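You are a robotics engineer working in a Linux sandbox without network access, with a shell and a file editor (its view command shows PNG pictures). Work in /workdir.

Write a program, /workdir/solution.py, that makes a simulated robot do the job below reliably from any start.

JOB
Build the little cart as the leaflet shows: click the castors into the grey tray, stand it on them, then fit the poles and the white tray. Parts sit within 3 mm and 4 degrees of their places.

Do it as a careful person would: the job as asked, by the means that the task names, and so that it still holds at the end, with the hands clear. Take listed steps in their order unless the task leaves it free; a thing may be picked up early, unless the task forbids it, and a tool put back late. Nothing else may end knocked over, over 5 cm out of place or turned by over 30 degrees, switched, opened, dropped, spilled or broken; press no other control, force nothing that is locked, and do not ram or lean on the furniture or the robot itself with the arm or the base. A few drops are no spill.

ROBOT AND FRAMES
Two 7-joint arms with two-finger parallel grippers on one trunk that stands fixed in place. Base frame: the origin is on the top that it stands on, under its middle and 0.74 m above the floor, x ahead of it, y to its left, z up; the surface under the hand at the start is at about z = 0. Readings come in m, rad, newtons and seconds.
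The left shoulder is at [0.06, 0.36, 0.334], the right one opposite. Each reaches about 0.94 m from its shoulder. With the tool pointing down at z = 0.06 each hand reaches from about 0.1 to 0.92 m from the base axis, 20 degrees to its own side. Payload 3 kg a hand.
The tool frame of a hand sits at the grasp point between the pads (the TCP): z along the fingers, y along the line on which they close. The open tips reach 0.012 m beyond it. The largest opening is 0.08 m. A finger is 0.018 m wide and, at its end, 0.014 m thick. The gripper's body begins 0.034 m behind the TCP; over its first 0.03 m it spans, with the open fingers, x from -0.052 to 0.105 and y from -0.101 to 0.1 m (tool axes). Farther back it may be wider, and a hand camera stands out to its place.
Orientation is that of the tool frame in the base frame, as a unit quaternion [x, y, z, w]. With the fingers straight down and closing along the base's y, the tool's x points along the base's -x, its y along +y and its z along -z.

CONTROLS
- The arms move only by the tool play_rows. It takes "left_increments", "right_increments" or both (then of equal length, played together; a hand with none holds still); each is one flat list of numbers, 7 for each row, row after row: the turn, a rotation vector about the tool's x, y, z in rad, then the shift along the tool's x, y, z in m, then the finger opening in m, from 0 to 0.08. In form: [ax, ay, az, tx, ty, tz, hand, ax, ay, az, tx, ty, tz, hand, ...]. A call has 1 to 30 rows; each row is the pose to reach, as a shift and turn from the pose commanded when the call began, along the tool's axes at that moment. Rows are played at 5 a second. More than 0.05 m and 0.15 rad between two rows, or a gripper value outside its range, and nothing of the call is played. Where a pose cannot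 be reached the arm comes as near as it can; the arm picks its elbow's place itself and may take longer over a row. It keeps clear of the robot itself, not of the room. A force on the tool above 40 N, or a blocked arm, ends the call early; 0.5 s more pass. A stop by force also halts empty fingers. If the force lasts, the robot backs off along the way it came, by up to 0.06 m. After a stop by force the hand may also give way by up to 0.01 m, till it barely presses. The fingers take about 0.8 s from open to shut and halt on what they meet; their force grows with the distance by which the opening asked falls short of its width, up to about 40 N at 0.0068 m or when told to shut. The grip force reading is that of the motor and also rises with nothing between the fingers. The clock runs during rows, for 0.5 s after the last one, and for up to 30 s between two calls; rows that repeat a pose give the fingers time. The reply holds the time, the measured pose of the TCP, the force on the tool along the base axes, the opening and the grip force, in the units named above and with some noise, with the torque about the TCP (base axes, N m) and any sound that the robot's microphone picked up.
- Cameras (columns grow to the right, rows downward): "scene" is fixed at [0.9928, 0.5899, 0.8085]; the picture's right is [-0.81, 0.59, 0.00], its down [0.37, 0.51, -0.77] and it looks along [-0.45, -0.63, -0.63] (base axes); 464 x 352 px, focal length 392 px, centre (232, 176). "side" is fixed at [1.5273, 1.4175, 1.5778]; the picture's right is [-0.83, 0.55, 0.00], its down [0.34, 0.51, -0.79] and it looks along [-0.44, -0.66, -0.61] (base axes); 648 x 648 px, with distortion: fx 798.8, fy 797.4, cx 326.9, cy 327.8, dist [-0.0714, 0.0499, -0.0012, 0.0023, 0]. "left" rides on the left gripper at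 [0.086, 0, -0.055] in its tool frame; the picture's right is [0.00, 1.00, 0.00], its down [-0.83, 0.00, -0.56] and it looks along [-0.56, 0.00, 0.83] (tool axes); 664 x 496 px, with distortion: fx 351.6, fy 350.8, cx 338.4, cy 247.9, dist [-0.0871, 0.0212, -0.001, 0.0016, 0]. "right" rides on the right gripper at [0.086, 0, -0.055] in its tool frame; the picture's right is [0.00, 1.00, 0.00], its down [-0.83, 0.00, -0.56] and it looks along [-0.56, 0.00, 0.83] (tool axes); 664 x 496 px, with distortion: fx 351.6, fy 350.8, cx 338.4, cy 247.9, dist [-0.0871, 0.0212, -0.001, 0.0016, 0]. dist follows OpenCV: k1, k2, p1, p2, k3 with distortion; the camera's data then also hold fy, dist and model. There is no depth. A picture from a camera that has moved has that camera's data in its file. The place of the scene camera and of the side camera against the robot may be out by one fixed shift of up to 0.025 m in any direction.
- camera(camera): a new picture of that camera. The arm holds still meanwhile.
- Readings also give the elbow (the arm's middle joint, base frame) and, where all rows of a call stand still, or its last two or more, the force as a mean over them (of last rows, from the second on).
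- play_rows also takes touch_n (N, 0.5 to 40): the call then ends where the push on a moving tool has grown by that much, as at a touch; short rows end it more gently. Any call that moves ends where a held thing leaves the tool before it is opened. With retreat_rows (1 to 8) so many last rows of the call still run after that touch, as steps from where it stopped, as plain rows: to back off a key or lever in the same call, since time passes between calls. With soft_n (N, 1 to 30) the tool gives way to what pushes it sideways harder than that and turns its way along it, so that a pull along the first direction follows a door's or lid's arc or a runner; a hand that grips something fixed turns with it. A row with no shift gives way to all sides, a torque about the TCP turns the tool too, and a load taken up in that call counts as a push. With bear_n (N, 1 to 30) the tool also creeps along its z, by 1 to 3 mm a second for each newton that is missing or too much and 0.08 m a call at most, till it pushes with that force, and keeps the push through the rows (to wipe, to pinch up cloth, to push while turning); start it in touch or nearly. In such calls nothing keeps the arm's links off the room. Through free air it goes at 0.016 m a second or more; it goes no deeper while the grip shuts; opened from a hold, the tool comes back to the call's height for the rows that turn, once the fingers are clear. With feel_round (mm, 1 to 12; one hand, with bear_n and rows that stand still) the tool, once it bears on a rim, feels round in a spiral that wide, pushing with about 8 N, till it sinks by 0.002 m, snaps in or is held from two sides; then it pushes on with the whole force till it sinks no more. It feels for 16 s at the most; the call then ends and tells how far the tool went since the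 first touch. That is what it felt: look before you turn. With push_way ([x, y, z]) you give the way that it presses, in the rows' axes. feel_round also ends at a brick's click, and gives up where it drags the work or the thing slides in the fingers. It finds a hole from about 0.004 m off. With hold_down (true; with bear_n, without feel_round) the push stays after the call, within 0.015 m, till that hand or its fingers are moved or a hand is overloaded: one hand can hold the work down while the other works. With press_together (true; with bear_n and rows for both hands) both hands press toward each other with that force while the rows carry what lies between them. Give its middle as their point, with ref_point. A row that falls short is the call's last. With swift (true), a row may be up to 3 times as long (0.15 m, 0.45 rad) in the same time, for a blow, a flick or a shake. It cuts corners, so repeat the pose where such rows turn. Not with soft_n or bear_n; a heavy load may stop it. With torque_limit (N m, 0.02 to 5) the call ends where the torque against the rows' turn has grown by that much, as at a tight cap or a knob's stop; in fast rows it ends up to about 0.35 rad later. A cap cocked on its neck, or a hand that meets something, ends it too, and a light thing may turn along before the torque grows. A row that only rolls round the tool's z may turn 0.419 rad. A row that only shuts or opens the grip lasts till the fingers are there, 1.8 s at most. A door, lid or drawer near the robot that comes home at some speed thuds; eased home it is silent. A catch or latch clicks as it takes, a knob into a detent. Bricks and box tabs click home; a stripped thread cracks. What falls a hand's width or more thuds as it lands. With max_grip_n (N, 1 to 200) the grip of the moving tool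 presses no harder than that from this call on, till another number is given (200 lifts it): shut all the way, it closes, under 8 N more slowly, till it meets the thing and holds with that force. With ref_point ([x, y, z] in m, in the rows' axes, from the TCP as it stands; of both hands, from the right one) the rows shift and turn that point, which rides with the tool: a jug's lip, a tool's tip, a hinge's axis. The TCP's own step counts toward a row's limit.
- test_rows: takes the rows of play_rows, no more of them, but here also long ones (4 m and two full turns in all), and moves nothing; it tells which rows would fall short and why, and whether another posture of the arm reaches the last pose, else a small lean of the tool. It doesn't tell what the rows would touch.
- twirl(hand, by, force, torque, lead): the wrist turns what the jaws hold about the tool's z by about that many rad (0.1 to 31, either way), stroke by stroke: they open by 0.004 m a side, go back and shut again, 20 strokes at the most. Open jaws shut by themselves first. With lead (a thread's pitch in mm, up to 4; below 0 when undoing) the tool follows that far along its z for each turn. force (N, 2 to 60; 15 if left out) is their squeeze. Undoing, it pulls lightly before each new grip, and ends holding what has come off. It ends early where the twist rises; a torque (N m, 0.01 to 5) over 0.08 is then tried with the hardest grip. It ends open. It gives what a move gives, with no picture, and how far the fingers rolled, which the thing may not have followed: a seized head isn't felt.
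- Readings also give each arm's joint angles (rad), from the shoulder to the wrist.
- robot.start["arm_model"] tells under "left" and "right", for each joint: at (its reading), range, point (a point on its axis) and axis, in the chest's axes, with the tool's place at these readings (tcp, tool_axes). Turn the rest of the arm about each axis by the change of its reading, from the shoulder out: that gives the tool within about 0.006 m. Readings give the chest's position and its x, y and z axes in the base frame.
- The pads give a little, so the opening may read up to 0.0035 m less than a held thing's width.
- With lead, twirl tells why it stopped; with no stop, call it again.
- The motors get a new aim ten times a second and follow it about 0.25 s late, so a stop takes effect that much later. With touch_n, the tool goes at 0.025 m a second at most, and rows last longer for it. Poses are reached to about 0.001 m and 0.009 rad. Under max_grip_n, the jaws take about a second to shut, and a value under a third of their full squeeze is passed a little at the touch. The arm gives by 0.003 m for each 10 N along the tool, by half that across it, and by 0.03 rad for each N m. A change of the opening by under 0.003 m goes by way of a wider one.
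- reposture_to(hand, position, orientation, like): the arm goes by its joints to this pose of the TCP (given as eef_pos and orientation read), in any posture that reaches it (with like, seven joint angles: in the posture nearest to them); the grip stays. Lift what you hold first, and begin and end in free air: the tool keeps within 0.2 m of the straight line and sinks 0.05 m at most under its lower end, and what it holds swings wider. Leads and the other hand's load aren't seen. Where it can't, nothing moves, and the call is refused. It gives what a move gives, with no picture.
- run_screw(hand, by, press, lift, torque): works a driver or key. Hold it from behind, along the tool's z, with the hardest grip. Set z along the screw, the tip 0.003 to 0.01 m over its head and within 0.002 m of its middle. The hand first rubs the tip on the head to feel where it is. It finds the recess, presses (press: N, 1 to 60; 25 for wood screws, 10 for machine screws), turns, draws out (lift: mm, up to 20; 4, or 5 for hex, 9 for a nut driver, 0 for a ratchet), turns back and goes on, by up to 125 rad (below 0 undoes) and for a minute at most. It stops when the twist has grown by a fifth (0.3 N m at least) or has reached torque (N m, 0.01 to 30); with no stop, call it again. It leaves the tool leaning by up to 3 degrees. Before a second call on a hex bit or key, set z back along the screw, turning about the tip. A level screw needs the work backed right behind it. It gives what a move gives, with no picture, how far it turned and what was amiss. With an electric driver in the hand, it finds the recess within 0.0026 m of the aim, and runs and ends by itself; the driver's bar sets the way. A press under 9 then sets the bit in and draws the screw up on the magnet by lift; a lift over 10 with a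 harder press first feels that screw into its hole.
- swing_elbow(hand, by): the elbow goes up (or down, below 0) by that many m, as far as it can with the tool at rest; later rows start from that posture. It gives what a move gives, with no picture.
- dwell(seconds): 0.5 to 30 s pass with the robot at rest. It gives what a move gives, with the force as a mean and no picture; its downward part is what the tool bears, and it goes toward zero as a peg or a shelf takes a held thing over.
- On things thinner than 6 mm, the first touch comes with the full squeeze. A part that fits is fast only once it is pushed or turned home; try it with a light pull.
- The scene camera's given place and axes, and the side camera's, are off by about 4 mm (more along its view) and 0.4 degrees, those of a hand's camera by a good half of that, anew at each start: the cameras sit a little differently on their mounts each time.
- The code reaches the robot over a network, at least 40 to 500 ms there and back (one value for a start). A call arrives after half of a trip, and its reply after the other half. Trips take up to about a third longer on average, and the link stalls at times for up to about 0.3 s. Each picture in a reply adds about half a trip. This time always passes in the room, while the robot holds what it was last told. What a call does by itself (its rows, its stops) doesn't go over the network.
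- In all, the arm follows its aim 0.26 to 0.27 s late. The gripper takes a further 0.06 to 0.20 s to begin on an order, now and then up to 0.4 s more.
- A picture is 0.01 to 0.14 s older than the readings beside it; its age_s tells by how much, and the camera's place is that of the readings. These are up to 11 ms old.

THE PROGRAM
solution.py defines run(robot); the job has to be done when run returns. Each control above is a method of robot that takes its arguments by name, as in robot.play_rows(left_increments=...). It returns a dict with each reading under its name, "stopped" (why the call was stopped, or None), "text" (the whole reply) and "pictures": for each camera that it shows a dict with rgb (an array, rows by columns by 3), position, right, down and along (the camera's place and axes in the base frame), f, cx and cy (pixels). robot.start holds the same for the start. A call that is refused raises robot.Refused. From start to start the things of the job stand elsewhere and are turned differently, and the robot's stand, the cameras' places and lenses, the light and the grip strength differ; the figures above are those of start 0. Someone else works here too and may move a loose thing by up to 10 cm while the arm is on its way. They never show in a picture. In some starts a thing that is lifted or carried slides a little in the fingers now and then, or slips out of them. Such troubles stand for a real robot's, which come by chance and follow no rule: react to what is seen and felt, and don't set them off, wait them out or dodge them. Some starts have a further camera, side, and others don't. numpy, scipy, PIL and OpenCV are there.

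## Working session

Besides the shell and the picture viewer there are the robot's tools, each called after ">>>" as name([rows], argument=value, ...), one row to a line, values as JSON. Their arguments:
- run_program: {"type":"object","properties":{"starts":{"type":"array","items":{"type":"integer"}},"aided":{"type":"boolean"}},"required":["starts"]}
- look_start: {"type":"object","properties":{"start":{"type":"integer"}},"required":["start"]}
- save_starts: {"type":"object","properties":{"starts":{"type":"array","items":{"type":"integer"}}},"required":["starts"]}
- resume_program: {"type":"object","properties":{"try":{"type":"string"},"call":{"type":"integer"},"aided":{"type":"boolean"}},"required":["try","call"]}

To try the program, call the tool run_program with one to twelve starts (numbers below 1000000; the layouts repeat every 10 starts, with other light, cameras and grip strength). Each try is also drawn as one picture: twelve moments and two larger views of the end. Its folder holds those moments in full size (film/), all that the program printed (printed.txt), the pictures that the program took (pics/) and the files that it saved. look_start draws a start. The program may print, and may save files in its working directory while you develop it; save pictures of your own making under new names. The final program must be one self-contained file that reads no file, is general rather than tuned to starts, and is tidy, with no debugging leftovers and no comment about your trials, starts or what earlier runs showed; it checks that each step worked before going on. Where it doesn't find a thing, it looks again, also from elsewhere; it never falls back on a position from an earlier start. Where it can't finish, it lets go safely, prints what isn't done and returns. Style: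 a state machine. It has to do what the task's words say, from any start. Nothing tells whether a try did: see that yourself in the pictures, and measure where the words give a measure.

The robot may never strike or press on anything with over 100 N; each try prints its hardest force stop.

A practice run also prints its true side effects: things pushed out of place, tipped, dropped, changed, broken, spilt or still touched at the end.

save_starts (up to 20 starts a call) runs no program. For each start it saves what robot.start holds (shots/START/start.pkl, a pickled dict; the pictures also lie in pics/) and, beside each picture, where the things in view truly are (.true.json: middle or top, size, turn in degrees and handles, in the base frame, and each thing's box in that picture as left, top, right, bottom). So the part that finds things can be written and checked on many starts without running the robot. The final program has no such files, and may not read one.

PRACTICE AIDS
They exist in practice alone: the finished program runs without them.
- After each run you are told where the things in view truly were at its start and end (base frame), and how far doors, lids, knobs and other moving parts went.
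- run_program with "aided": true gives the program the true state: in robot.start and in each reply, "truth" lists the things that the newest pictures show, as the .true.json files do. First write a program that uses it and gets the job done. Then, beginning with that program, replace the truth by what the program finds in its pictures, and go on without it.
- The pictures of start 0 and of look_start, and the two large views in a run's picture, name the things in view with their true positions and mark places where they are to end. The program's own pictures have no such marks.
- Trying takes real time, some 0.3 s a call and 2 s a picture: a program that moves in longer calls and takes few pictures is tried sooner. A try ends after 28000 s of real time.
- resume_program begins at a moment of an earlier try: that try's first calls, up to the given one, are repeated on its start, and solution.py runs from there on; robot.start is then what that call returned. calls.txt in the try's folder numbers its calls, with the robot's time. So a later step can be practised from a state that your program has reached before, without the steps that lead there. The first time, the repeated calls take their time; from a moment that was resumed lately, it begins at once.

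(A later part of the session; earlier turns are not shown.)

View /workdir/v/a.png

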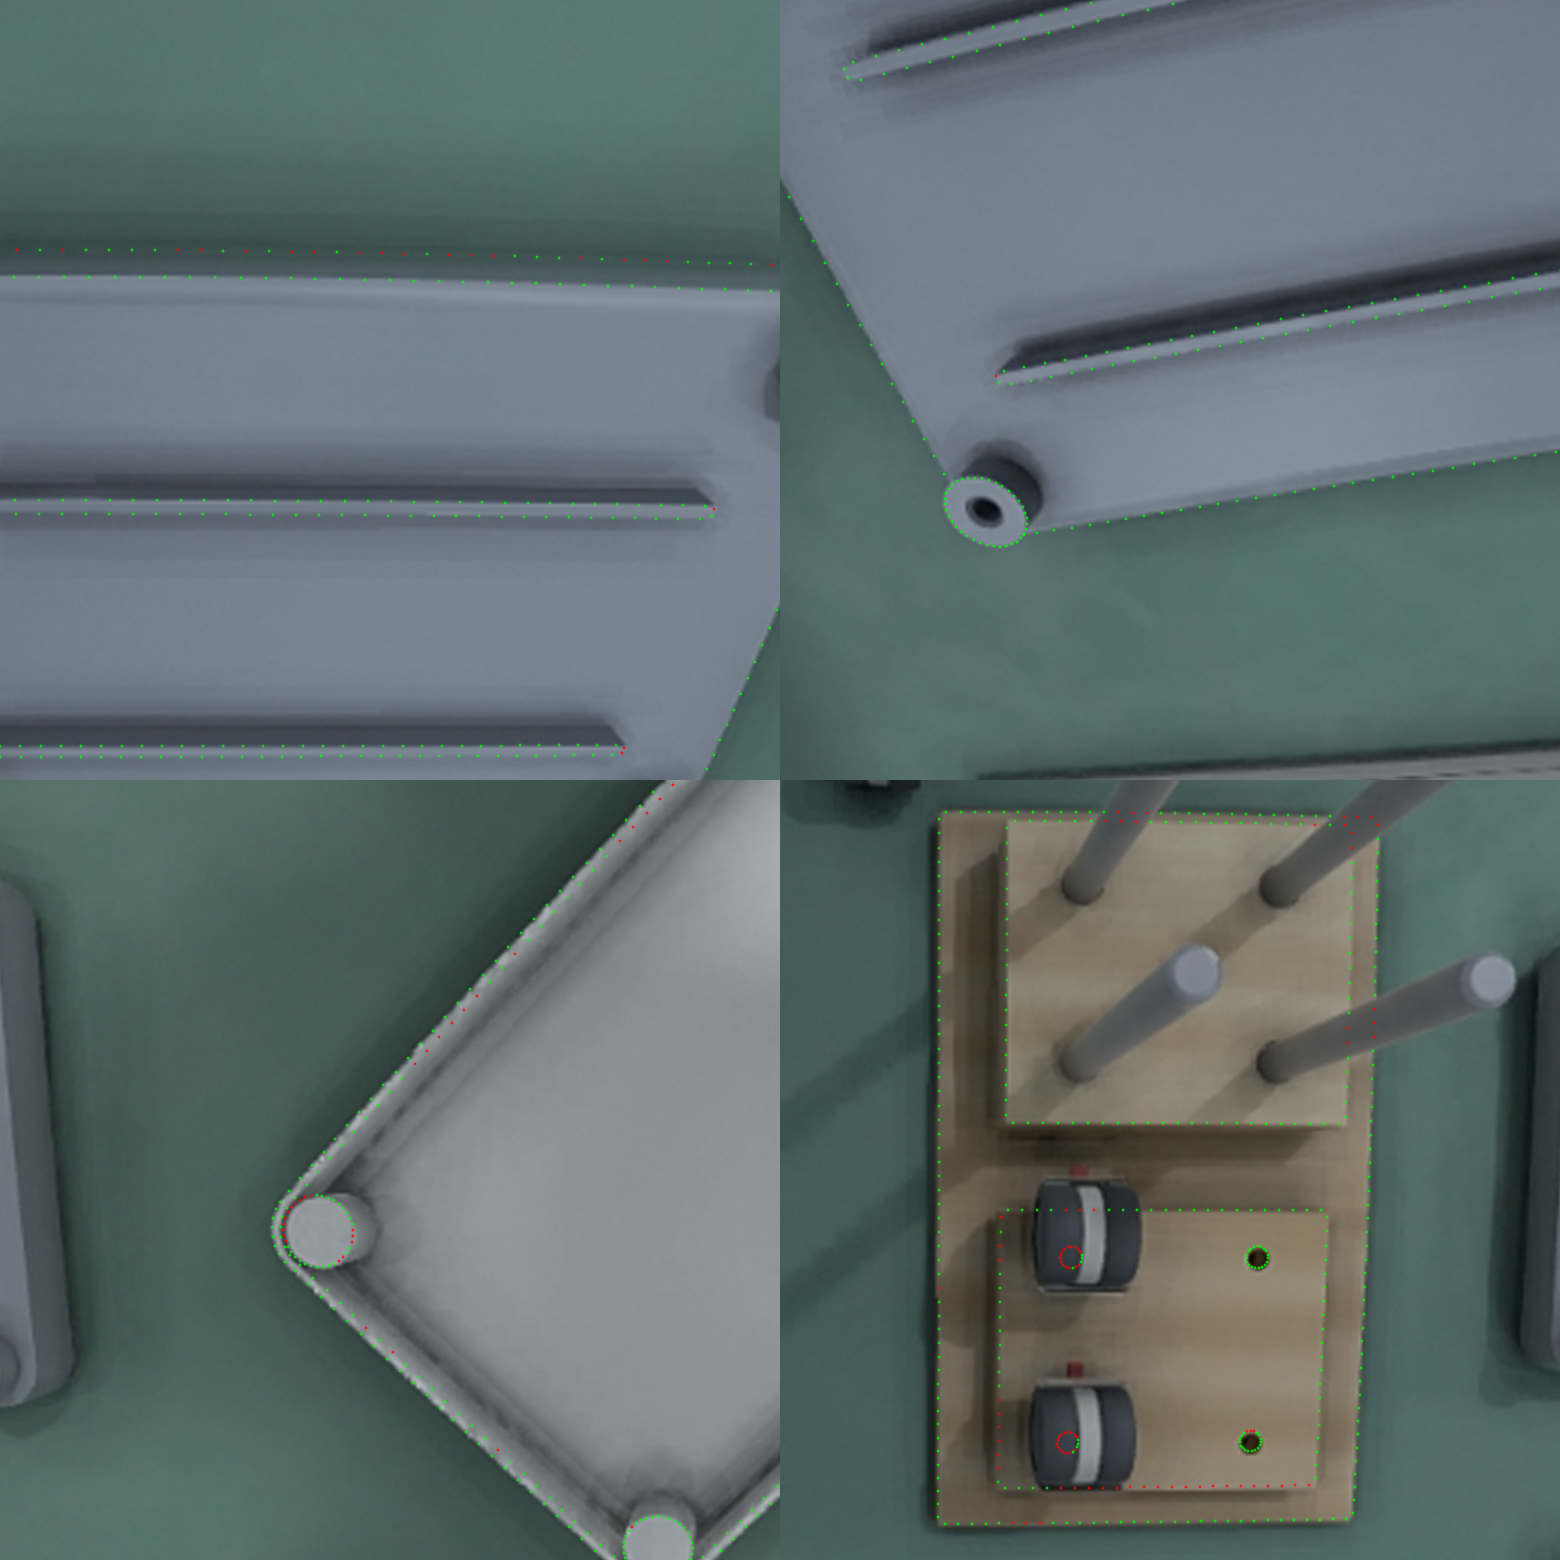

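```bash
cd /workdir; ls; cat src/a_geometry.py
```

```text
__pycache__
build.sh
cart.py
dev.py
last.sh
lst.py
mont.py
off.py
pics
runs
shots
solution.py
src
start0
t1.py
v
"""Build the little cart: castors into the grey tray, turn it over, poles, white tray.

The parts are found by fitting models of them to the pictures of the hand cameras.  Moves
are planned against those models, and a state machine checks each step before the next.
Lengths are in metres and angles in degrees, unless a name or a docstring says otherwise.
"""
import itertools

import cv2
import numpy as np
from scipy.spatial.transform import Rotation

# ---------------------------------------------------------------------------- geometry

X, Y, Z = np.eye(3)
MM = 0.001
DOWN = np.diag([-1.0, 1.0, -1.0])


def unit(v):
    return np.asarray(v, float) / (np.linalg.norm(v, axis=-1, keepdims=True) + 1e-12)


def turn(axis, degrees):
    return cv2.Rodrigues(unit(axis) * np.radians(degrees))[0]


def pose(position=(0, 0, 0), rotation=None):
    result = np.eye(4)
    result[:3, 3] = position
    if rotation is not None:
        result[:3, :3] = rotation
    return result


def inverse(frame):
    return pose(-frame[:3, :3].T @ frame[:3, 3], frame[:3, :3].T)


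def apply(frame, points):
    return np.asarray(points, float) @ frame[:3, :3].T + frame[:3, 3]


def shifted(frame, shift):
    return pose(frame[:3, 3] + shift, frame[:3, :3])


def twist(values):
    """The pose given by a shift and a rotation vector (rad)."""
    return pose(values[:3], cv2.Rodrigues(np.array(values[3:6], float))[0])


def rotation_vector(rotation):
    return Rotation.from_matrix(rotation).as_rotvec()


def angle_between(a, b):
    return float(np.degrees(np.arccos(np.clip(unit(a) @ unit(b), -1, 1))))


def gap_between(a, b):
    """Distance and angle between two poses."""
    angle = np.linalg.norm(rotation_vector(a[:3, :3].T @ b[:3, :3]))
    return float(np.linalg.norm(a[:3, 3] - b[:3, 3])), float(np.degrees(angle))


def heading(vector):
    return float(np.degrees(np.arctan2(vector[1], vector[0])))


def wrapped(degrees, period=360.0):
    return (degrees + period / 2) % period - period / 2


def axes(z, x_hint=None):
    """The rotation whose z is given and whose x lies nearest to the hint."""
    z = unit(z)
    if x_hint is None:
        x_hint = X if abs(z[0]) < 0.9 else Y
    y = unit(np.cross(z, x_hint))
    return np.column_stack([np.cross(y, z), y, z])


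def tool(position, yaw=0.0, pitch=0.0):
    """A tool pose: fingers down, pitched about their closing line, turned about the vertical."""
    return pose(position, turn(Z, yaw) @ turn(Y, pitch) @ DOWN)


class Solid:
    """A box, or a rod along its own z, for lines of sight and for clearances."""

    def __init__(self, frame, half, is_rod=False):
        self.frame, self.half, self.is_rod = frame, np.array(half, float), is_rod

    def moved(self, frame):
        return Solid(frame @ self.frame, self.half, self.is_rod)

    def distance(self, points):
        local = np.abs((points - self.frame[:3, 3]) @ self.frame[:3, :3])
        if self.is_rod:
            over = np.stack([np.hypot(local[..., 0], local[..., 1]), local[..., 2]], -1) - self.half[1:]
        else:
            over = local - self.half
        return np.linalg.norm(np.maximum(over, 0), axis=-1) + np.minimum(over.max(-1), 0)

    def hides(self, eye, points, grown=0.0):
        """Which of the points lie behind this solid, seen from the eye."""
        half = np.maximum(self.half + grown, 1e-5)
        start = (eye - self.frame[:3, 3]) @ self.frame[:3, :3]
        ray = (points - eye) @ self.frame[:3, :3] + 1e-12
        a, b = (-half - start) / ray, (half - start) / ray
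        enter, leave = np.minimum(a, b), np.maximum(a, b)
        if not self.is_rod:
            enter, leave = enter.max(-1), leave.min(-1)
            return (enter < leave) & (enter < 1) & (leave > 0)
        square = (ray[..., :2] ** 2).sum(-1)
        middle = -(ray[..., :2] * start[..., :2]).sum(-1) / square
        spread = middle ** 2 - ((start[..., :2] ** 2).sum(-1) - half[0] ** 2) / square
        root = np.sqrt(np.maximum(spread, 0))
        enter, leave = np.maximum(enter[..., 2], middle - root), np.minimum(leave[..., 2], middle + root)
        return (spread > 0) & (enter < leave) & (enter < 1) & (leave > 0)

    def skin(self, spacing):
        """Points that cover the surface, and their outward normals."""
        def spread(half):
            return np.linspace(-half, half, int(np.ceil(2 * half / spacing)) + 1)

        points, normals = [], []
        if self.is_rod:
            radius, half = self.half[1:]
            for r, heights, on_end in [(radius, spread(half), False)] + [
                    (r, (-half, half), True) for r in np.arange(radius - spacing / 2, 0, -spacing)]:
                around = np.linspace(0, 2 * np.pi, max(4, int(2 * np.pi * r / spacing)), endpoint=False)
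                for a, z in itertools.product(around, heights):
                    points.append([r * np.cos(a), r * np.sin(a), z])
                    normals.append(Z * np.sign(z) if on_end else [np.cos(a), np.sin(a), 0])
        else:
            for k, side in itertools.product(range(3), (-1, 1)):
                ranges = [[side * h] if i == k else spread(h) for i, h in enumerate(self.half)]
                face = list(itertools.product(*ranges))
                points += face
                normals += [side * np.eye(3)[k]] * len(face)
        return apply(self.frame, points), np.array(normals) @ self.frame[:3, :3].T


def box(xs, ys, zs):
    """A box from its ranges in mm."""
    ranges = np.array([xs, ys, zs], float) * MM
    return Solid(pose(ranges.mean(1)), np.abs(ranges[:, 1] - ranges[:, 0]) / 2)


def rod(a, b, radius):
    """A rod from its ends and radius in mm."""
    a, b = np.array(a, float) * MM, np.array(b, float) * MM
    return Solid(pose((a + b) / 2, axes(b - a)), [radius * MM, radius * MM, np.linalg.norm(b - a) / 2], True)


def hidden(solids, eye, points, grown=0.0):
    result = np.zeros(points.shape[:-1], bool)
    for solid in solids:
        result |= solid.hides(eye, points, grown)
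    return result
```

```bash
cd /workdir; cat src/b_models.py; cat src/c_pictures.py
```

```text
# ------------------------------------------------------------------------------ models
# An edge is a set of rows: point, tangent, outward direction, and whether the outward side
# is the brighter (1), the darker (-1) or either (0).  Shapes are written in mm.

def ring(centre, axis, radius, shade=0, arc=(0, 360), spacing=2.0, x_hint=None):
    count = max(3, int(np.radians(arc[1] - arc[0]) * radius / spacing))
    a = np.radians(arc[0] + (np.arange(count) + 0.5) / count * (arc[1] - arc[0]))
    frame = axes(axis, x_hint)
    outward = np.column_stack([np.cos(a), np.sin(a), 0 * a]) @ frame.T
    points = (np.array(centre) + radius * outward) * MM
    return np.column_stack([points, np.cross(frame[:, 2], outward), outward, np.full(count, shade)])


def line(a, b, outward, shade=0, spacing=6.0):
    a, b = np.array(a, float), np.array(b, float)
    count = max(2, int(np.linalg.norm(b - a) / spacing))
    points = (a + ((np.arange(count) + 0.5) / count)[:, None] * (b - a)) * MM
    return np.column_stack([points, np.tile(np.r_[unit(b - a), unit(outward), shade], (count, 1))])


def outline(xs, ys, z, corner=0.0, shade=0, spacing=6.0):
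    """A level rectangle with rounded corners."""
    edges = []
    for x, side in zip(xs, (-X, X)):
        edges.append(line((x, ys[0] + corner, z), (x, ys[1] - corner, z), side, shade, spacing))
    for y, side in zip(ys, (-Y, Y)):
        edges.append(line((xs[0] + corner, y, z), (xs[1] - corner, y, z), side, shade, spacing))
    if corner:
        for (i, j), start in zip(((1, 1), (0, 1), (0, 0), (1, 0)), range(0, 360, 90)):
            centre = (xs[i] + corner * (1 - 2 * i), ys[j] + corner * (1 - 2 * j), z)
            edges.append(ring(centre, Z, corner, shade, (start, start + 90), spacing / 2))
    return np.vstack(edges)


class Model:
    """The solids of a thing, its fixed edges, and the rods whose flanks show as edges."""

    def __init__(self, solids, edges, flanks=(), spacing=2.0, screens=None):
        self.solids, self.edges, self.flanks, self.spacing = solids, np.vstack(edges), flanks, spacing
        self.screens = solids if screens is None else screens

    def at(self, frame):
        return [solid.moved(frame) for solid in self.solids]

    def seen_from(self, eye):
        """The edges that show from a point given in the model's own frame."""
        edges = [self.edges]
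        for solid in self.flanks:
            centre, axis, (radius, half) = solid.frame[:3, 3], solid.frame[:3, 2], solid.half[1:]
            toward = (eye - centre) - ((eye - centre) @ axis) * axis
            cosine = radius / (np.linalg.norm(toward) + 1e-9)
            for side in (-1, 1) if cosine < 0.9 else ():
                outward = cosine * unit(toward) + side * np.sqrt(1 - cosine ** 2) * np.cross(axis, unit(toward))
                ends = [(centre + radius * outward + end * half * axis) / MM for end in (-1, 1)]
                edges.append(line(*ends, outward, 0, self.spacing))
        edges = np.vstack(edges)
        return edges[~hidden(self.screens, eye, edges[:, :3], -0.3 * MM)]


# A tray: origin in the middle of its rim's top, z out of the open side, x along its length.
CORNERS = [(-124, -79), (124, -79), (124, 79), (-124, 79)]
TRAY_HEIGHT = 0.042
TRAY_FLOOR = -0.026
TRAY_BELLY = -0.030
WHITE_HEIGHT = 0.041
RIB_Y = 0.040
WALL_Y = 0.093


def tray_solids(height, floor, belly):
    solids = [box((-136, 136), (-91, 91), (belly, floor))]
    for side in (-1, 1):
        solids += [box((-126, 126), (91 * side, 95 * side), (belly, 0)),
                   box((136 * side, 140 * side), (-81, 81), (belly, 0)),
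                   box((-100, 100), (38 * side, 42 * side), (-height, belly))]
    return solids + [rod((x, y, -height), (x, y, 0), 12) for x, y in CORNERS]


def rim_edges():
    return [outline((-140, 140), (-95, 95), 0, 16), outline((-137, 137), (-92, 92), 0, 13, 1)]


GREY_SOLIDS = tray_solids(42, -26, -30)
GREY_BELLY_UP = Model(GREY_SOLIDS, [ring((x, y, -42), Z, 12, -1) for x, y in CORNERS]
                      + [ring((x, y, -40.5), Z, 4.3, 1, spacing=1.2) for x, y in CORNERS]
                      + [outline((-100, 100), (y - 2, y + 2), -42, 0, -1) for y in (-40, 40)]
                      + [outline((-140, 140), (-95, 95), z, 16) for z in (0, -30)])
GREY_UPRIGHT = Model(GREY_SOLIDS, rim_edges() + [ring((x, y, 0), Z, 12, -1) for x, y in CORNERS]
                     + [ring((x, y, 0), Z, 9.5, 1) for x, y in CORNERS])
WHITE_UPRIGHT = Model(tray_solids(41, -21, -24), rim_edges() + [ring((x, y, 0), Z, 12, -1) for x, y in CORNERS])

# The parts board: origin under its middle, x from the poles' block to the castors' block.
BOARD_CASTOR_HOLES = [(x, y, 24) for x in (115, 35) for y in (40, -40)]
BOARD_POLE_HOLES = [(x, y, 39) for x in (-45, -115) for y in (40, -40)]
BOARD_BLOCKS = [((-155, 155), (-95, 95), 9), ((15, 135), (-70, 70), 24), ((-140, -20), (-70, 70), 39)]
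BOARD = Model([box(xs, ys, (0, z)) for xs, ys, z in BOARD_BLOCKS],
              [outline(xs, ys, z) for xs, ys, z in BOARD_BLOCKS]
              + [ring(hole, Z, 4.6, 1, spacing=1.5) for hole in BOARD_CASTOR_HOLES])

# A castor: origin in the middle of the axle, z along the stem, x toward the stem's side.
WHEEL_RADIUS = 0.020
WHEEL_WIDTH = 0.036
TRAIL = 0.010
SHOULDER = 0.027
STEM_TIP = 0.039
WHEELS = [rod((0, 4.5 * side, 0), (0, 18 * side, 0), 20) for side in (-1, 1)]
DISC = rod((0, -4.5, 0), (0, 4.5, 0), 19)
HOOD = rod((0, -18, 0), (0, 18, 0), 22)
HOOD_LIP = -5.5
NECK = rod((10, 0, 10), (10, 0, 27), 10)
STEM = rod((10, 0, 27), (10, 0, 39), 3.9)
TAB = box((-30, -16), (-4, 4), (11.3, 15))

# A pole: origin in its middle, z along it.
POLE_LENGTH = 0.180
POLE_RADIUS = 0.008
POLE = Model([rod((0, 0, -90), (0, 0, 90), 8)], [ring((0, 0, z), Z, 7.6, spacing=1.5) for z in (-89.6, 89.6)],
             [rod((0, 0, -88), (0, 0, 88), 8)], spacing=4.0)


def finger_solids(opening):
    """The two fingers in the tool's frame."""
    inner = opening / 2 / MM
    solids = []
    for side in (-1, 1):
        solids.append(box((-9, 9), (side * inner, side * (inner + 14)), (-8, 12)))
        shank = pose(np.array([0, side * (inner + 16), -19]) * MM, turn(X, 26 * side))
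        solids.append(Solid(shank, np.array([10.5, 4.5, 15]) * MM))
        solids.append(box((-11, 11), (side * (inner + 11), side * (inner + 27)), (-36, -24)))
    return solids


CAMERA_AT = np.array([0.086, 0.0, -0.055])
CAMERA_LOOKS = unit([-0.56, 0.0, 0.83])
HAND_SOLIDS = [box((-21, 21), (-101, 101), (-70, -34)), box((-29, 29), (-101, 101), (-108, -70)),
               box((-53, -21), (-19, 19), (-79, -41)), rod((25, 0, -95), (88, 0, -70), 6),
               Solid(pose(np.array([93, 0, -65]) * MM, turn(Y, -34)), np.array([13, 17, 13]) * MM),
               box((-38, 38), (-94, 0), (-150, -110)), box((-6, 6), (0, 104), (-130, -108)),
               rod((0, 0, -108), (0, 0, -260), 46)]


# ---------------------------------------------------------------------------- pictures

class Lens:
    """What is learnt about one hand camera: how it sits on its mount, and its colours."""

    def __init__(self):
        self.correction = np.eye(4)
        self.grey = None
        self.table = None


class Picture:
    """One picture of a hand camera, with the tool's pose and the fingers that show in it."""

    def __init__(self, data, lens, tool_pose, opening):
        self.lens, self.tool = lens, tool_pose
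        self.rgb = data["rgb"].astype(np.float32)
        left, _, right = np.linalg.svd(np.column_stack([data["right"], data["down"], data["along"]]))
        self.given = pose(data["position"], left @ right)
        self.focal = np.array([data["f"], data.get("fy", data["f"])], float)
        self.centre = np.array([data["cx"], data["cy"]], float) - 0.5
        self.dist = np.array(data.get("dist", np.zeros(5)), float)
        self.size = np.array(self.rgb.shape[1::-1])
        self.fingers = [solid.moved(tool_pose) for solid in finger_solids(opening)]
        self.smooth = cv2.GaussianBlur(self.rgb, (0, 0), 0.7)
        self.maps = None

    @property
    def frame(self):
        return self.given @ self.lens.correction

    @property
    def eye(self):
        return self.frame[:3, 3]

    def pixels(self, local):
        """Where points given in the camera's own frame show."""
        depth = np.maximum(local[..., 2], 1e-3)
        x, y = np.clip(local[..., 0] / depth, -2, 2), np.clip(local[..., 1] / depth, -2, 2)
        k1, k2, p1, p2, k3 = self.dist
        r2 = x * x + y * y
        radial = 1 + r2 * (k1 + r2 * (k2 + r2 * k3))
        bent = np.stack([x * radial + 2 * p1 * x * y + p2 * (r2 + 2 * x * x),
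                         y * radial + p1 * (r2 + 2 * y * y) + 2 * p2 * x * y], -1)
        return np.where((local[..., 2] > 0.01)[..., None], bent * self.focal + self.centre, -1e3)

    def project(self, points):
        return self.pixels(apply(inverse(self.frame), points))

    def inside(self, pixels, margin=3):
        return ((pixels > margin) & (pixels < self.size - 1 - margin)).all(-1)

    def shows(self, points, screens=()):
        """Which points are in the picture and behind neither the fingers nor the given solids."""
        return (self.inside(self.project(points)) & ~hidden(self.fingers, self.eye, points, 2 * MM)
                & ~hidden(screens, self.eye, points, -0.5 * MM))

    @staticmethod
    def read(image, pixels):
        flat = pixels.reshape(-1, 2).astype(np.float32)
        count = len(flat)
        flat = np.vstack([flat, np.zeros((256 - count % 256, 2), np.float32)]).reshape(-1, 256, 2)
        values = cv2.remap(image, flat, None, cv2.INTER_LINEAR, borderMode=cv2.BORDER_REPLICATE)
        return values.reshape(-1, *image.shape[2:])[:count].reshape(pixels.shape[:-1] + image.shape[2:])

    def step_across(self, pixels, normals, shades, reach):
        """Look along the normals for the step in colour that best matches each edge point.

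        Returns how far out it lies, in pixels, and how strong it is.
        """
        offsets = np.arange(-np.ceil(2.5 * reach) - 1.5, np.ceil(2.5 * reach) + 1.6, 0.5)
        spots = pixels[:, None] + offsets[:, None] * normals[:, None]
        along = normals[:, None, ::-1] * (1, -1)
        colours = sum(self.read(self.smooth, spots + k * along) for k in (-1, 0, 1)) / 3
        change = colours[:, 2:] - colours[:, :-2]
        level = colours.mean((1, 2))[:, None] + 25
        bright = change.mean(-1)
        tint = np.linalg.norm(change - bright[..., None], axis=-1)
        wanted = np.where(shades[:, None] * bright >= 0, np.abs(bright), 0)
        strength = np.hypot(wanted, 1.5 * tint) / level
        before, middle, after = strength[:, :-2], strength[:, 1:-1], strength[:, 2:]
        places = offsets[2:-2]
        merit = np.where((middle >= before) & (middle > after), np.sqrt(middle), 0)
        best = (merit * np.exp(-0.5 * (places / reach) ** 2)).argmax(1)
        rows = np.arange(len(pixels))
        before, middle, after = before[rows, best], middle[rows, best], after[rows, best]
        fine = np.clip(0.25 * (before - after) / np.minimum(before - 2 * middle + after, -1e-6), -0.25, 0.25)
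        return places[best] + fine, middle * (merit[rows, best] > 0)


class Sighting:
    """The edges of a model matched to one picture."""

    def __init__(self, picture, model, to_camera, reach, screens=()):
        self.picture = picture
        edges = model.seen_from(inverse(to_camera)[:3, 3])
        edges = edges[picture.shows(apply(picture.frame @ to_camera, edges[:, :3]), screens)]
        self.points = edges[:, :3]
        pixels = self.project(to_camera)
        tangents, outward = (picture.pixels(apply(to_camera, self.points + 0.1 * MM * edges[:, k:k + 3])) - pixels
                             for k in (3, 6))
        normals = unit(tangents)[:, ::-1] * (1, -1)
        self.normals = normals * np.where((normals * outward).sum(1) < 0, -1, 1)[:, None]
        self.offsets, self.strengths = picture.step_across(pixels, self.normals, edges[:, 9], reach)
        self.targets = (pixels * self.normals).sum(1) + self.offsets
        self.weights = np.clip(self.strengths / 0.05, 0, 1)

    def project(self, to_camera):
        return self.picture.pixels(apply(to_camera, self.points))

    def misses(self, to_camera):
        return (self.project(to_camera) * self.normals).sum(1) - self.targets

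    def agreeing(self):
        return (np.abs(self.offsets) < 1.0) * np.clip(self.strengths / 0.03, 0, 1)


def adjust(views, to_camera, sigmas, reaches, screens=()):
    """Find the values that lay the models' edges on those of the pictures.

    views lists (picture, model); to_camera(values, k) is the model's pose in the camera of
    view k; sigmas is the spread expected of each value, and reaches how far, in pixels, an
    edge is looked for in each round.  Returns the values and the sightings at them.
    """
    sigmas = np.array(sigmas, float)
    values = np.zeros(len(sigmas))
    nudges = np.eye(len(sigmas)) * 1e-5

    def sight(reach):
        return [Sighting(picture, model, to_camera(values, k), reach, screens)
                for k, (picture, model) in enumerate(views)]

    for reach in reaches:
        sightings = sight(reach)

        def misses(at):
            return np.concatenate([s.misses(to_camera(at, k)) for k, s in enumerate(sightings)])

        miss = misses(values)
        slopes = np.column_stack([(misses(values + nudge) - miss) / 1e-5 for nudge in nudges])
        trust = np.concatenate([s.weights for s in sightings]) * 0.25
        step = np.zeros(len(sigmas))
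        for _ in range(5):
            weights = trust / (1 + ((miss + slopes @ step) / (0.5 * reach)) ** 2) ** 2
            weighted = slopes.T * weights
            step = -np.linalg.solve(weighted @ slopes + np.diag(sigmas ** -2), weighted @ miss + values / sigmas ** 2)
        values = values + step
    return values, sight(1.0)


def support(sightings):
    """The share of the edge points in view that lie on an edge of the picture."""
    agreeing = np.concatenate([s.agreeing() for s in sightings])
    return float(agreeing.sum() / max(len(agreeing), 40))


FLAT = (0.02, 0.02, 0.0003, 0.001, 0.001, 0.1)
FREE = (0.02, 0.02, 0.02, 0.2, 0.2, 0.2)
ROUGH = (5, 5, 3, 3, 2, 2, 1.2, 1.2)
FINE = (2, 2, 1.2, 1.2, 1.0, 1.0)


def fit(model, guess, pictures, sigmas=FREE, reaches=ROUGH, screens=()):
    """The pose near the guess at which the model matches the pictures, and its support."""
    starts = [inverse(picture.frame) @ guess for picture in pictures]
    values, sightings = adjust([(picture, model) for picture in pictures], lambda v, k: starts[k] @ twist(v),
                               sigmas, reaches, screens)
    return guess @ twist(values), support(sightings)


def calibrate(lens, pictures, model, guess):
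    """Correct the camera's seat on its mount from views of one tray from several sides."""
    starts = [inverse(picture.given) @ guess for picture in pictures]
    before = inverse(lens.correction)
    values, sightings = adjust([(picture, model) for picture in pictures],
                               lambda v, k: twist(v[:6]) @ before @ starts[k] @ twist(v[6:]),
                               (0.003,) * 3 + (0.005,) * 3 + FLAT, (6, 5, 4) + ROUGH[2:] + (1.0, 1.0))
    lens.correction = inverse(twist(values[:6]) @ before)
    return guess @ twist(values[6:]), support(sightings)
```

```bash
cd /workdir; cat off.py; cat t1.py; cat dev.py; cat solution.py; cat mont.py; cat last.sh
```

```text
import pickle,time,os
os.system('sh /workdir/build.sh')
from cart import *
import cart, dev
from mont import mont
def load(path,lenses=None):
    log=pickle.load(open(path if path.endswith('.pkl') else f'/workdir/runs/{path}/log.pkl','rb'))
    lenses=lenses or {'left':Lens(),'right':Lens()}
    out=[]
    for l in log:
        h=l['cam']
        if h not in lenses: continue
        p=Picture(l['pic'],lenses[h],dev.pose_of(l['rd'],h),l['rd'][h+'_grip_width']); p.tag=l['tag']; p.hand=h; p.truth=l['truth']; p.rd=l['rd']; p.data=l['pic']; out.append(p)
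    return out,lenses
def truths(pics,name):
    out=[]
    for p in pics:
        for t in p.truth or []:
            if name in t['name'] and t['centre'] not in [a['centre'] for a in out]: out.append(t)
    return out
def draw(p,items,scale=2,crop=None,gain=1.0,screens=()):
    """items: (model, frame)"""
    im=np.clip(255*(p.rgb[...,::-1]*gain/255)**0.8,0,255).astype(np.uint8)
    im=cv2.resize(im,None,fx=scale,fy=scale,interpolation=cv2.INTER_CUBIC); allp=[]
    for m,T in items:
        tc=inverse(p.frame)@T; s=Sighting(p,m,tc,1.0,screens); px=s.project(tc); ok=s.agreeing()>0.5
        for q,o in zip(px,ok):
            cv2.circle(im,tuple(int(round(v)) for v in (q+0.5)*scale-0.5),1,(0,255,0) if o else (0,0,255),-1)
        allp.append(px)
    if crop is not None:
        if np.isscalar(crop):
            a=np.vstack(allp); c=(a.min(0)+a.max(0))/2 if len(a) else p.size/2; crop=(c[0],c[1],crop)
        im=cv2.getRectSubPix(im,(int(2*crop[2]*scale),int(2*crop[2]*scale)),(float(int(crop[0]*scale)),float(int(crop[1]*scale))))
    return im
def desc(T): return f"{np.round(T[:3,3]*1000,2)} yaw {heading(T[:3,0]):.2f} z {np.round(T[:3,2],3)}"
from off import *
for s in range(10):
    pics,L=load(f'008_start{s}')
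    g=truths(pics,'grey')[0]; w=truths(pics,'white')[0]
    G=pose([*g['centre'][:2],0],turn(Z,g['yaw'])@turn(X,180)); W=pose([*w['centre'][:2],0.041],turn(Z,w['yaw']))
    t=time.time()
    R=[p for p in pics if p.hand=='right' and p.tag=='calib']; Lp=[p for p in pics if p.hand=='left' and p.tag=='calib']
    G2,sg=calibrate(L['right'],R,GREY_BELLY_UP,G); W2,sw=calibrate(L['left'],Lp,WHITE_UPRIGHT,W)
    print(s,round(time.time()-t,1),'G',np.round((G2-G)[:3,3]*1000,2),round(wrapped(heading(G2[:3,0])-g['yaw']),2),round(sg,2),'W',np.round((W2-W)[:3,3]*1000,2),round(wrapped(heading(W2[:3,0])-w['yaw']),2),round(sw,2),[np.round(np.r_[L[h].correction[:3,3],rotation_vector(L[h].correction[:3,:3])]*1000,1) for h in L])
    print('    each R',[np.round((fit(GREY_BELLY_UP,G2,[p],FLAT,FINE)[0]-G2)[:2,3]*1000,2).tolist() for p in R],'L on grey',[np.round((fit(GREY_BELLY_UP,G2,[p],FLAT,FINE)[0]-G2)[:2,3]*1000,2).tolist() for p in pics[:1]])
    if s==1:
        B=pose([0.51,-0.403,0]); c=[p for p in pics if p.tag=='castor']
        mont([draw(R[1],[(GREY_BELLY_UP,G2)],3,(450,150,130)),draw(R[3],[(GREY_BELLY_UP,G2)],3,(200,200,130)),draw(Lp[0],[(WHITE_UPRIGHT,W2)],3,(220,200,130)),draw(pics[2],[(BOARD,B)],3,(440,190,130))],'v/a.png',2)
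import numpy as np, pickle, os, sys, cv2
from scipy.spatial.transform import Rotation as Rot
np.set_printoptions(precision=4,suppress=True,linewidth=160)
def pose_of(rd,h):
    T=np.eye(4); T[:3,:3]=Rot.from_quat(rd[h+'_orientation']).as_matrix(); T[:3,3]=rd[h+'_eef_pos']; return T
def P(p,R=np.eye(3)):
    T=np.eye(4);T[:3,:3]=R;T[:3,3]=p;return T
DOWN=np.diag([-1.,1,-1])
def Rz(a): return Rot.from_euler('z',a,degrees=True).as_matrix()
def Ry(a): return Rot.from_euler('y',a,degrees=True).as_matrix()
def Rx(a): return Rot.from_euler('x',a,degrees=True).as_matrix()
CAM=np.array([0.086,0,-0.055])
def view(target,dist,yaw=0,pitch=0):
    R=Rz(yaw)@Ry(pitch)@DOWN
    al=R@np.array([-0.56,0,0.83])
    return P(np.array(target)-al*dist-R@CAM,R)
def D(p,yaw=0,pitch=0): return P(p,Rz(yaw)@Ry(pitch)@DOWN)
class Dev:
    def __init__(s,robot):
        s.r=robot; s.rd=robot.start; s.log=[]
        if 'left_eef_pos' not in s.rd: s.rd=robot.dwell(seconds=0.5)
        s.cmd={h:pose_of(s.rd,h) for h in('left','right')}
        s.g={h:min(0.08,s.rd[h+'_grip_width']) for h in s.cmd}
        for h in s.g:
            if s.rd[h+'_finger_force']>5: s.g[h]=0
    def pose(s,h): return pose_of(s.rd,h)
    def show(s,h,tag=''):
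        r=s.rd
        E=np.linalg.inv(s.cmd[h])@pose_of(r,h)
        extra=[l for l in r['text'].split('\n') if not l.startswith(('left','right','chest','t:'))]
        print(tag,h,r['t'],r['stopped'],'p',r[h+'_eef_pos'],'e',np.round(E[:3,3]*1000,1),np.round(Rot.from_matrix(E[:3,:3]).as_rotvec()*1000,0),'F',r[h+'_wrist_force'],r[h+'_torque'],'g',r[h+'_grip_width'],r[h+'_finger_force'],'q',np.round(r[h+'_joint angles'],2).tolist(),extra or '')
    def move(s,h,T=None,g=None,step=0.04,ang=0.14,hold=0,quiet=False,**kw):
        if T is None: T=s.cmd[h]
        if g is not None: s.g[h]=g
        while True:
            T0=s.cmd[h]; Dl=np.linalg.inv(T0)@T
            rv=Rot.from_matrix(Dl[:3,:3]).as_rotvec(); t=Dl[:3,3]
            n=int(max(np.ceil(np.linalg.norm(rv)/ang),np.ceil(np.linalg.norm(t)/step),1))
            m=min(n,30-hold)
            rows=[]
            for i in list(range(1,m+1))+[m]*(hold if m==n else 0): rows+=list(rv*i/n)+list(t*i/n)+[s.g[h]]
            s.rd=s.r.play_rows(**{h+'_increments':[float(x) for x in rows]},**kw)
            s.cmd[h]=T0@P(t*m/n,Rot.from_rotvec(rv*m/n).as_matrix())
            if m==n or s.rd['stopped']:break
        if not quiet or s.rd['stopped']: s.show(h)
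        if s.rd['stopped'] or 'bear_n' in kw: s.cmd[h]=s.pose(h)
        return s.rd
    def rel(s,h,d,**kw):
        T=s.cmd[h].copy(); T[:3,3]+=d; return s.move(h,T,**kw)
    def dwell(s,h,t=0.5):
        s.rd=s.r.dwell(seconds=t); s.show(h,'dwell'); return s.rd
    def snap(s,c,tag=''):
        r=s.r.camera(camera=c); s.log.append(dict(rd={k:v for k,v in s.rd.items() if k!='pictures'},pic=r['pictures'][c],cam=c,tag=tag,truth=r.get('truth')))
        pickle.dump(s.log,open('log.pkl','wb'))
        return r
    def truth(s,name):
        r=s.r.camera(camera='side')
        out=[t for t in r['truth'] if name in t['name']]
        for t in out: print('   T',t['name'],t['centre'],t['size'],t['yaw'],t['tilt'],t['foot_top_z'],{a:b for a,b in t.items() if a not in('name','centre','size','yaw','tilt','foot_top_z','box')} or '')
        return out
def campose(c):
    R=np.c_[c['right'],c['down'],c['along']]; u,_,v=np.linalg.svd(R); return P(c['position'],u@v)
def KD(c): return np.array([[c['f'],0,c['cx']],[0,c.get('fy',c['f']),c['cy']],[0,0,1.]]),np.array(c.get('dist',np.zeros(5)),float)
def proj(c,X,T=None):
    T=campose(c) if T is None else T
    X=(np.atleast_2d(X)-T[:3,3])@T[:3,:3]; K,d=KD(c)
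    return cv2.projectPoints(X.astype(float),np.zeros(3),np.zeros(3),K,d)[0][:,0]
def ortho(c,o,ex,ey,xr,yr,res=0.0005,grid=0.01,gain=1.0,T=None):
    """picture warped on the plane o+x*ex+y*ey with grid ticks"""
    xs=np.arange(xr[0],xr[1],res);ys=np.arange(yr[0],yr[1],res)
    X=np.array(o)+xs[None,:,None]*np.array(ex)+ys[:,None,None]*np.array(ey)
    uv=proj(c,X.reshape(-1,3),T).reshape(len(ys),len(xs),2).astype(np.float32)-0.5
    im=cv2.remap(c['rgb'][...,::-1].copy(),uv[...,0],uv[...,1],cv2.INTER_CUBIC)
    im=np.clip(255*(im/255.*gain)**0.75,0,255).astype(np.uint8)
    ov=im.copy()
    if grid:
        for x in np.arange(np.ceil(xr[0]/grid),xr[1]/grid):
            u=int(round((x*grid-xr[0])/res)); cv2.line(ov,(u,0),(u,len(ys)),(0,255,255) if x else (0,0,255),1)
        for y in np.arange(np.ceil(yr[0]/grid),yr[1]/grid):
            v=int(round((y*grid-yr[0])/res)); cv2.line(ov,(0,v),(len(xs),v),(0,255,255) if y else (0,0,255),1)
        im=cv2.addWeighted(im,0.75,ov,0.25,0)
        for x in np.arange(np.ceil(xr[0]/grid),xr[1]/grid):
            u=int(round((x*grid-xr[0])/res))
            if grid/res>=30 or x%2==0: cv2.putText(im,str(int(round(x*grid*1000))),(u-8,10),0,0.35,(0,255,255),1)
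        for y in np.arange(np.ceil(yr[0]/grid),yr[1]/grid):
            v=int(round((y*grid-yr[0])/res)); cv2.putText(im,str(int(round(y*grid*1000))),(0,v+3),0,0.35,(0,255,255),1)
    return im
import sys; sys.path.insert(0,'/workdir')
from dev import *
def cam(pos,yaw,pitch):
    R=Rz(yaw)@Ry(pitch)@DOWN
    return P(np.array(pos)-R@CAM,R)
def run(robot):
    d=Dev(robot)
    def look(h,T,tag):
        d.move(h,T,quiet=True,hold=2); d.snap(h,tag)
    look('left',cam([0.53,0.0,0.47],0,28),'survey')
    look('left',cam([0.53,0.3,0.47],0,28),'survey')
    look('right',cam([0.53,-0.53,0.47],0,28),'survey')
    look('right',cam([0.53,-0.25,0.47],0,28),'survey')
    th=d.log[-1]['truth']+d.log[-2]['truth']+d.log[-3]['truth']
    seen=[]
    for t in th:
        if t['name']=='castor' and t['tilt']>5 and t['centre'] not in seen:
            seen.append(t['centre']); c=t['centre']
            look('right',cam([c[0]-0.03,max(c[1],-0.56),0.32],0,20),'castor')
            look('right',cam([c[0]+0.03,max(c[1],-0.56)+0.1,0.32],0,20),'castor')
    g=[t for t in th if t['name'].startswith('grey')][0]['centre']
    w=[t for t in th if t['name'].startswith('white')][0]['centre']
    for off,yaw,pitch in (([-0.0,0,0.32],0,25),([-0.11,0,0.27],0,0),([0,-0.07,0.35],90,15),([0.10,0,0.27],170,0),([0.0,0,0.33],170,25)):
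        look('right',cam(np.array(g)+off,yaw,pitch),'calib')
    d.move('right',D([0.5,-0.35,0.4],90),quiet=True)
    for off,yaw,pitch in (([-0.0,0,0.36],0,25),([-0.11,0,0.3],0,0),([0,0.07,0.36],-90,15),([0.10,0,0.3],-150,0)):
        look('left',cam(np.array(w)+off,yaw,pitch),'calib')
    d.move('left',D([0.45,0.3,0.4],-45),quiet=True)
import sys,cv2,numpy as np
def mont(files,out,cols=3,scale=1.0,size=None):
    ims=[cv2.imread(f) if isinstance(f,str) else f for f in files]
    ims=[i for i in ims if i is not None]
    if scale!=1: ims=[cv2.resize(i,None,fx=scale,fy=scale,interpolation=cv2.INTER_AREA if scale<1 else cv2.INTER_CUBIC) for i in ims]
    h=max(i.shape[0] for i in ims);w=max(i.shape[1] for i in ims)
    rows=(len(ims)+cols-1)//cols
    M=np.zeros((rows*h,cols*w,3),np.uint8)
    for k,i in enumerate(ims):
        M[k//cols*h:k//cols*h+i.shape[0],k%cols*w:k%cols*w+i.shape[1]]=i
    cv2.imwrite(out,M)
if __name__=='__main__':
    mont(sys.argv[4:],sys.argv[1],int(sys.argv[2]),float(sys.argv[3]))
cat $(ls -d /workdir/runs/* | tail -${1:-1} | head -1)/printed.txt | sed 's/ q \[[^]]*\]//' | cut -c1-330
```

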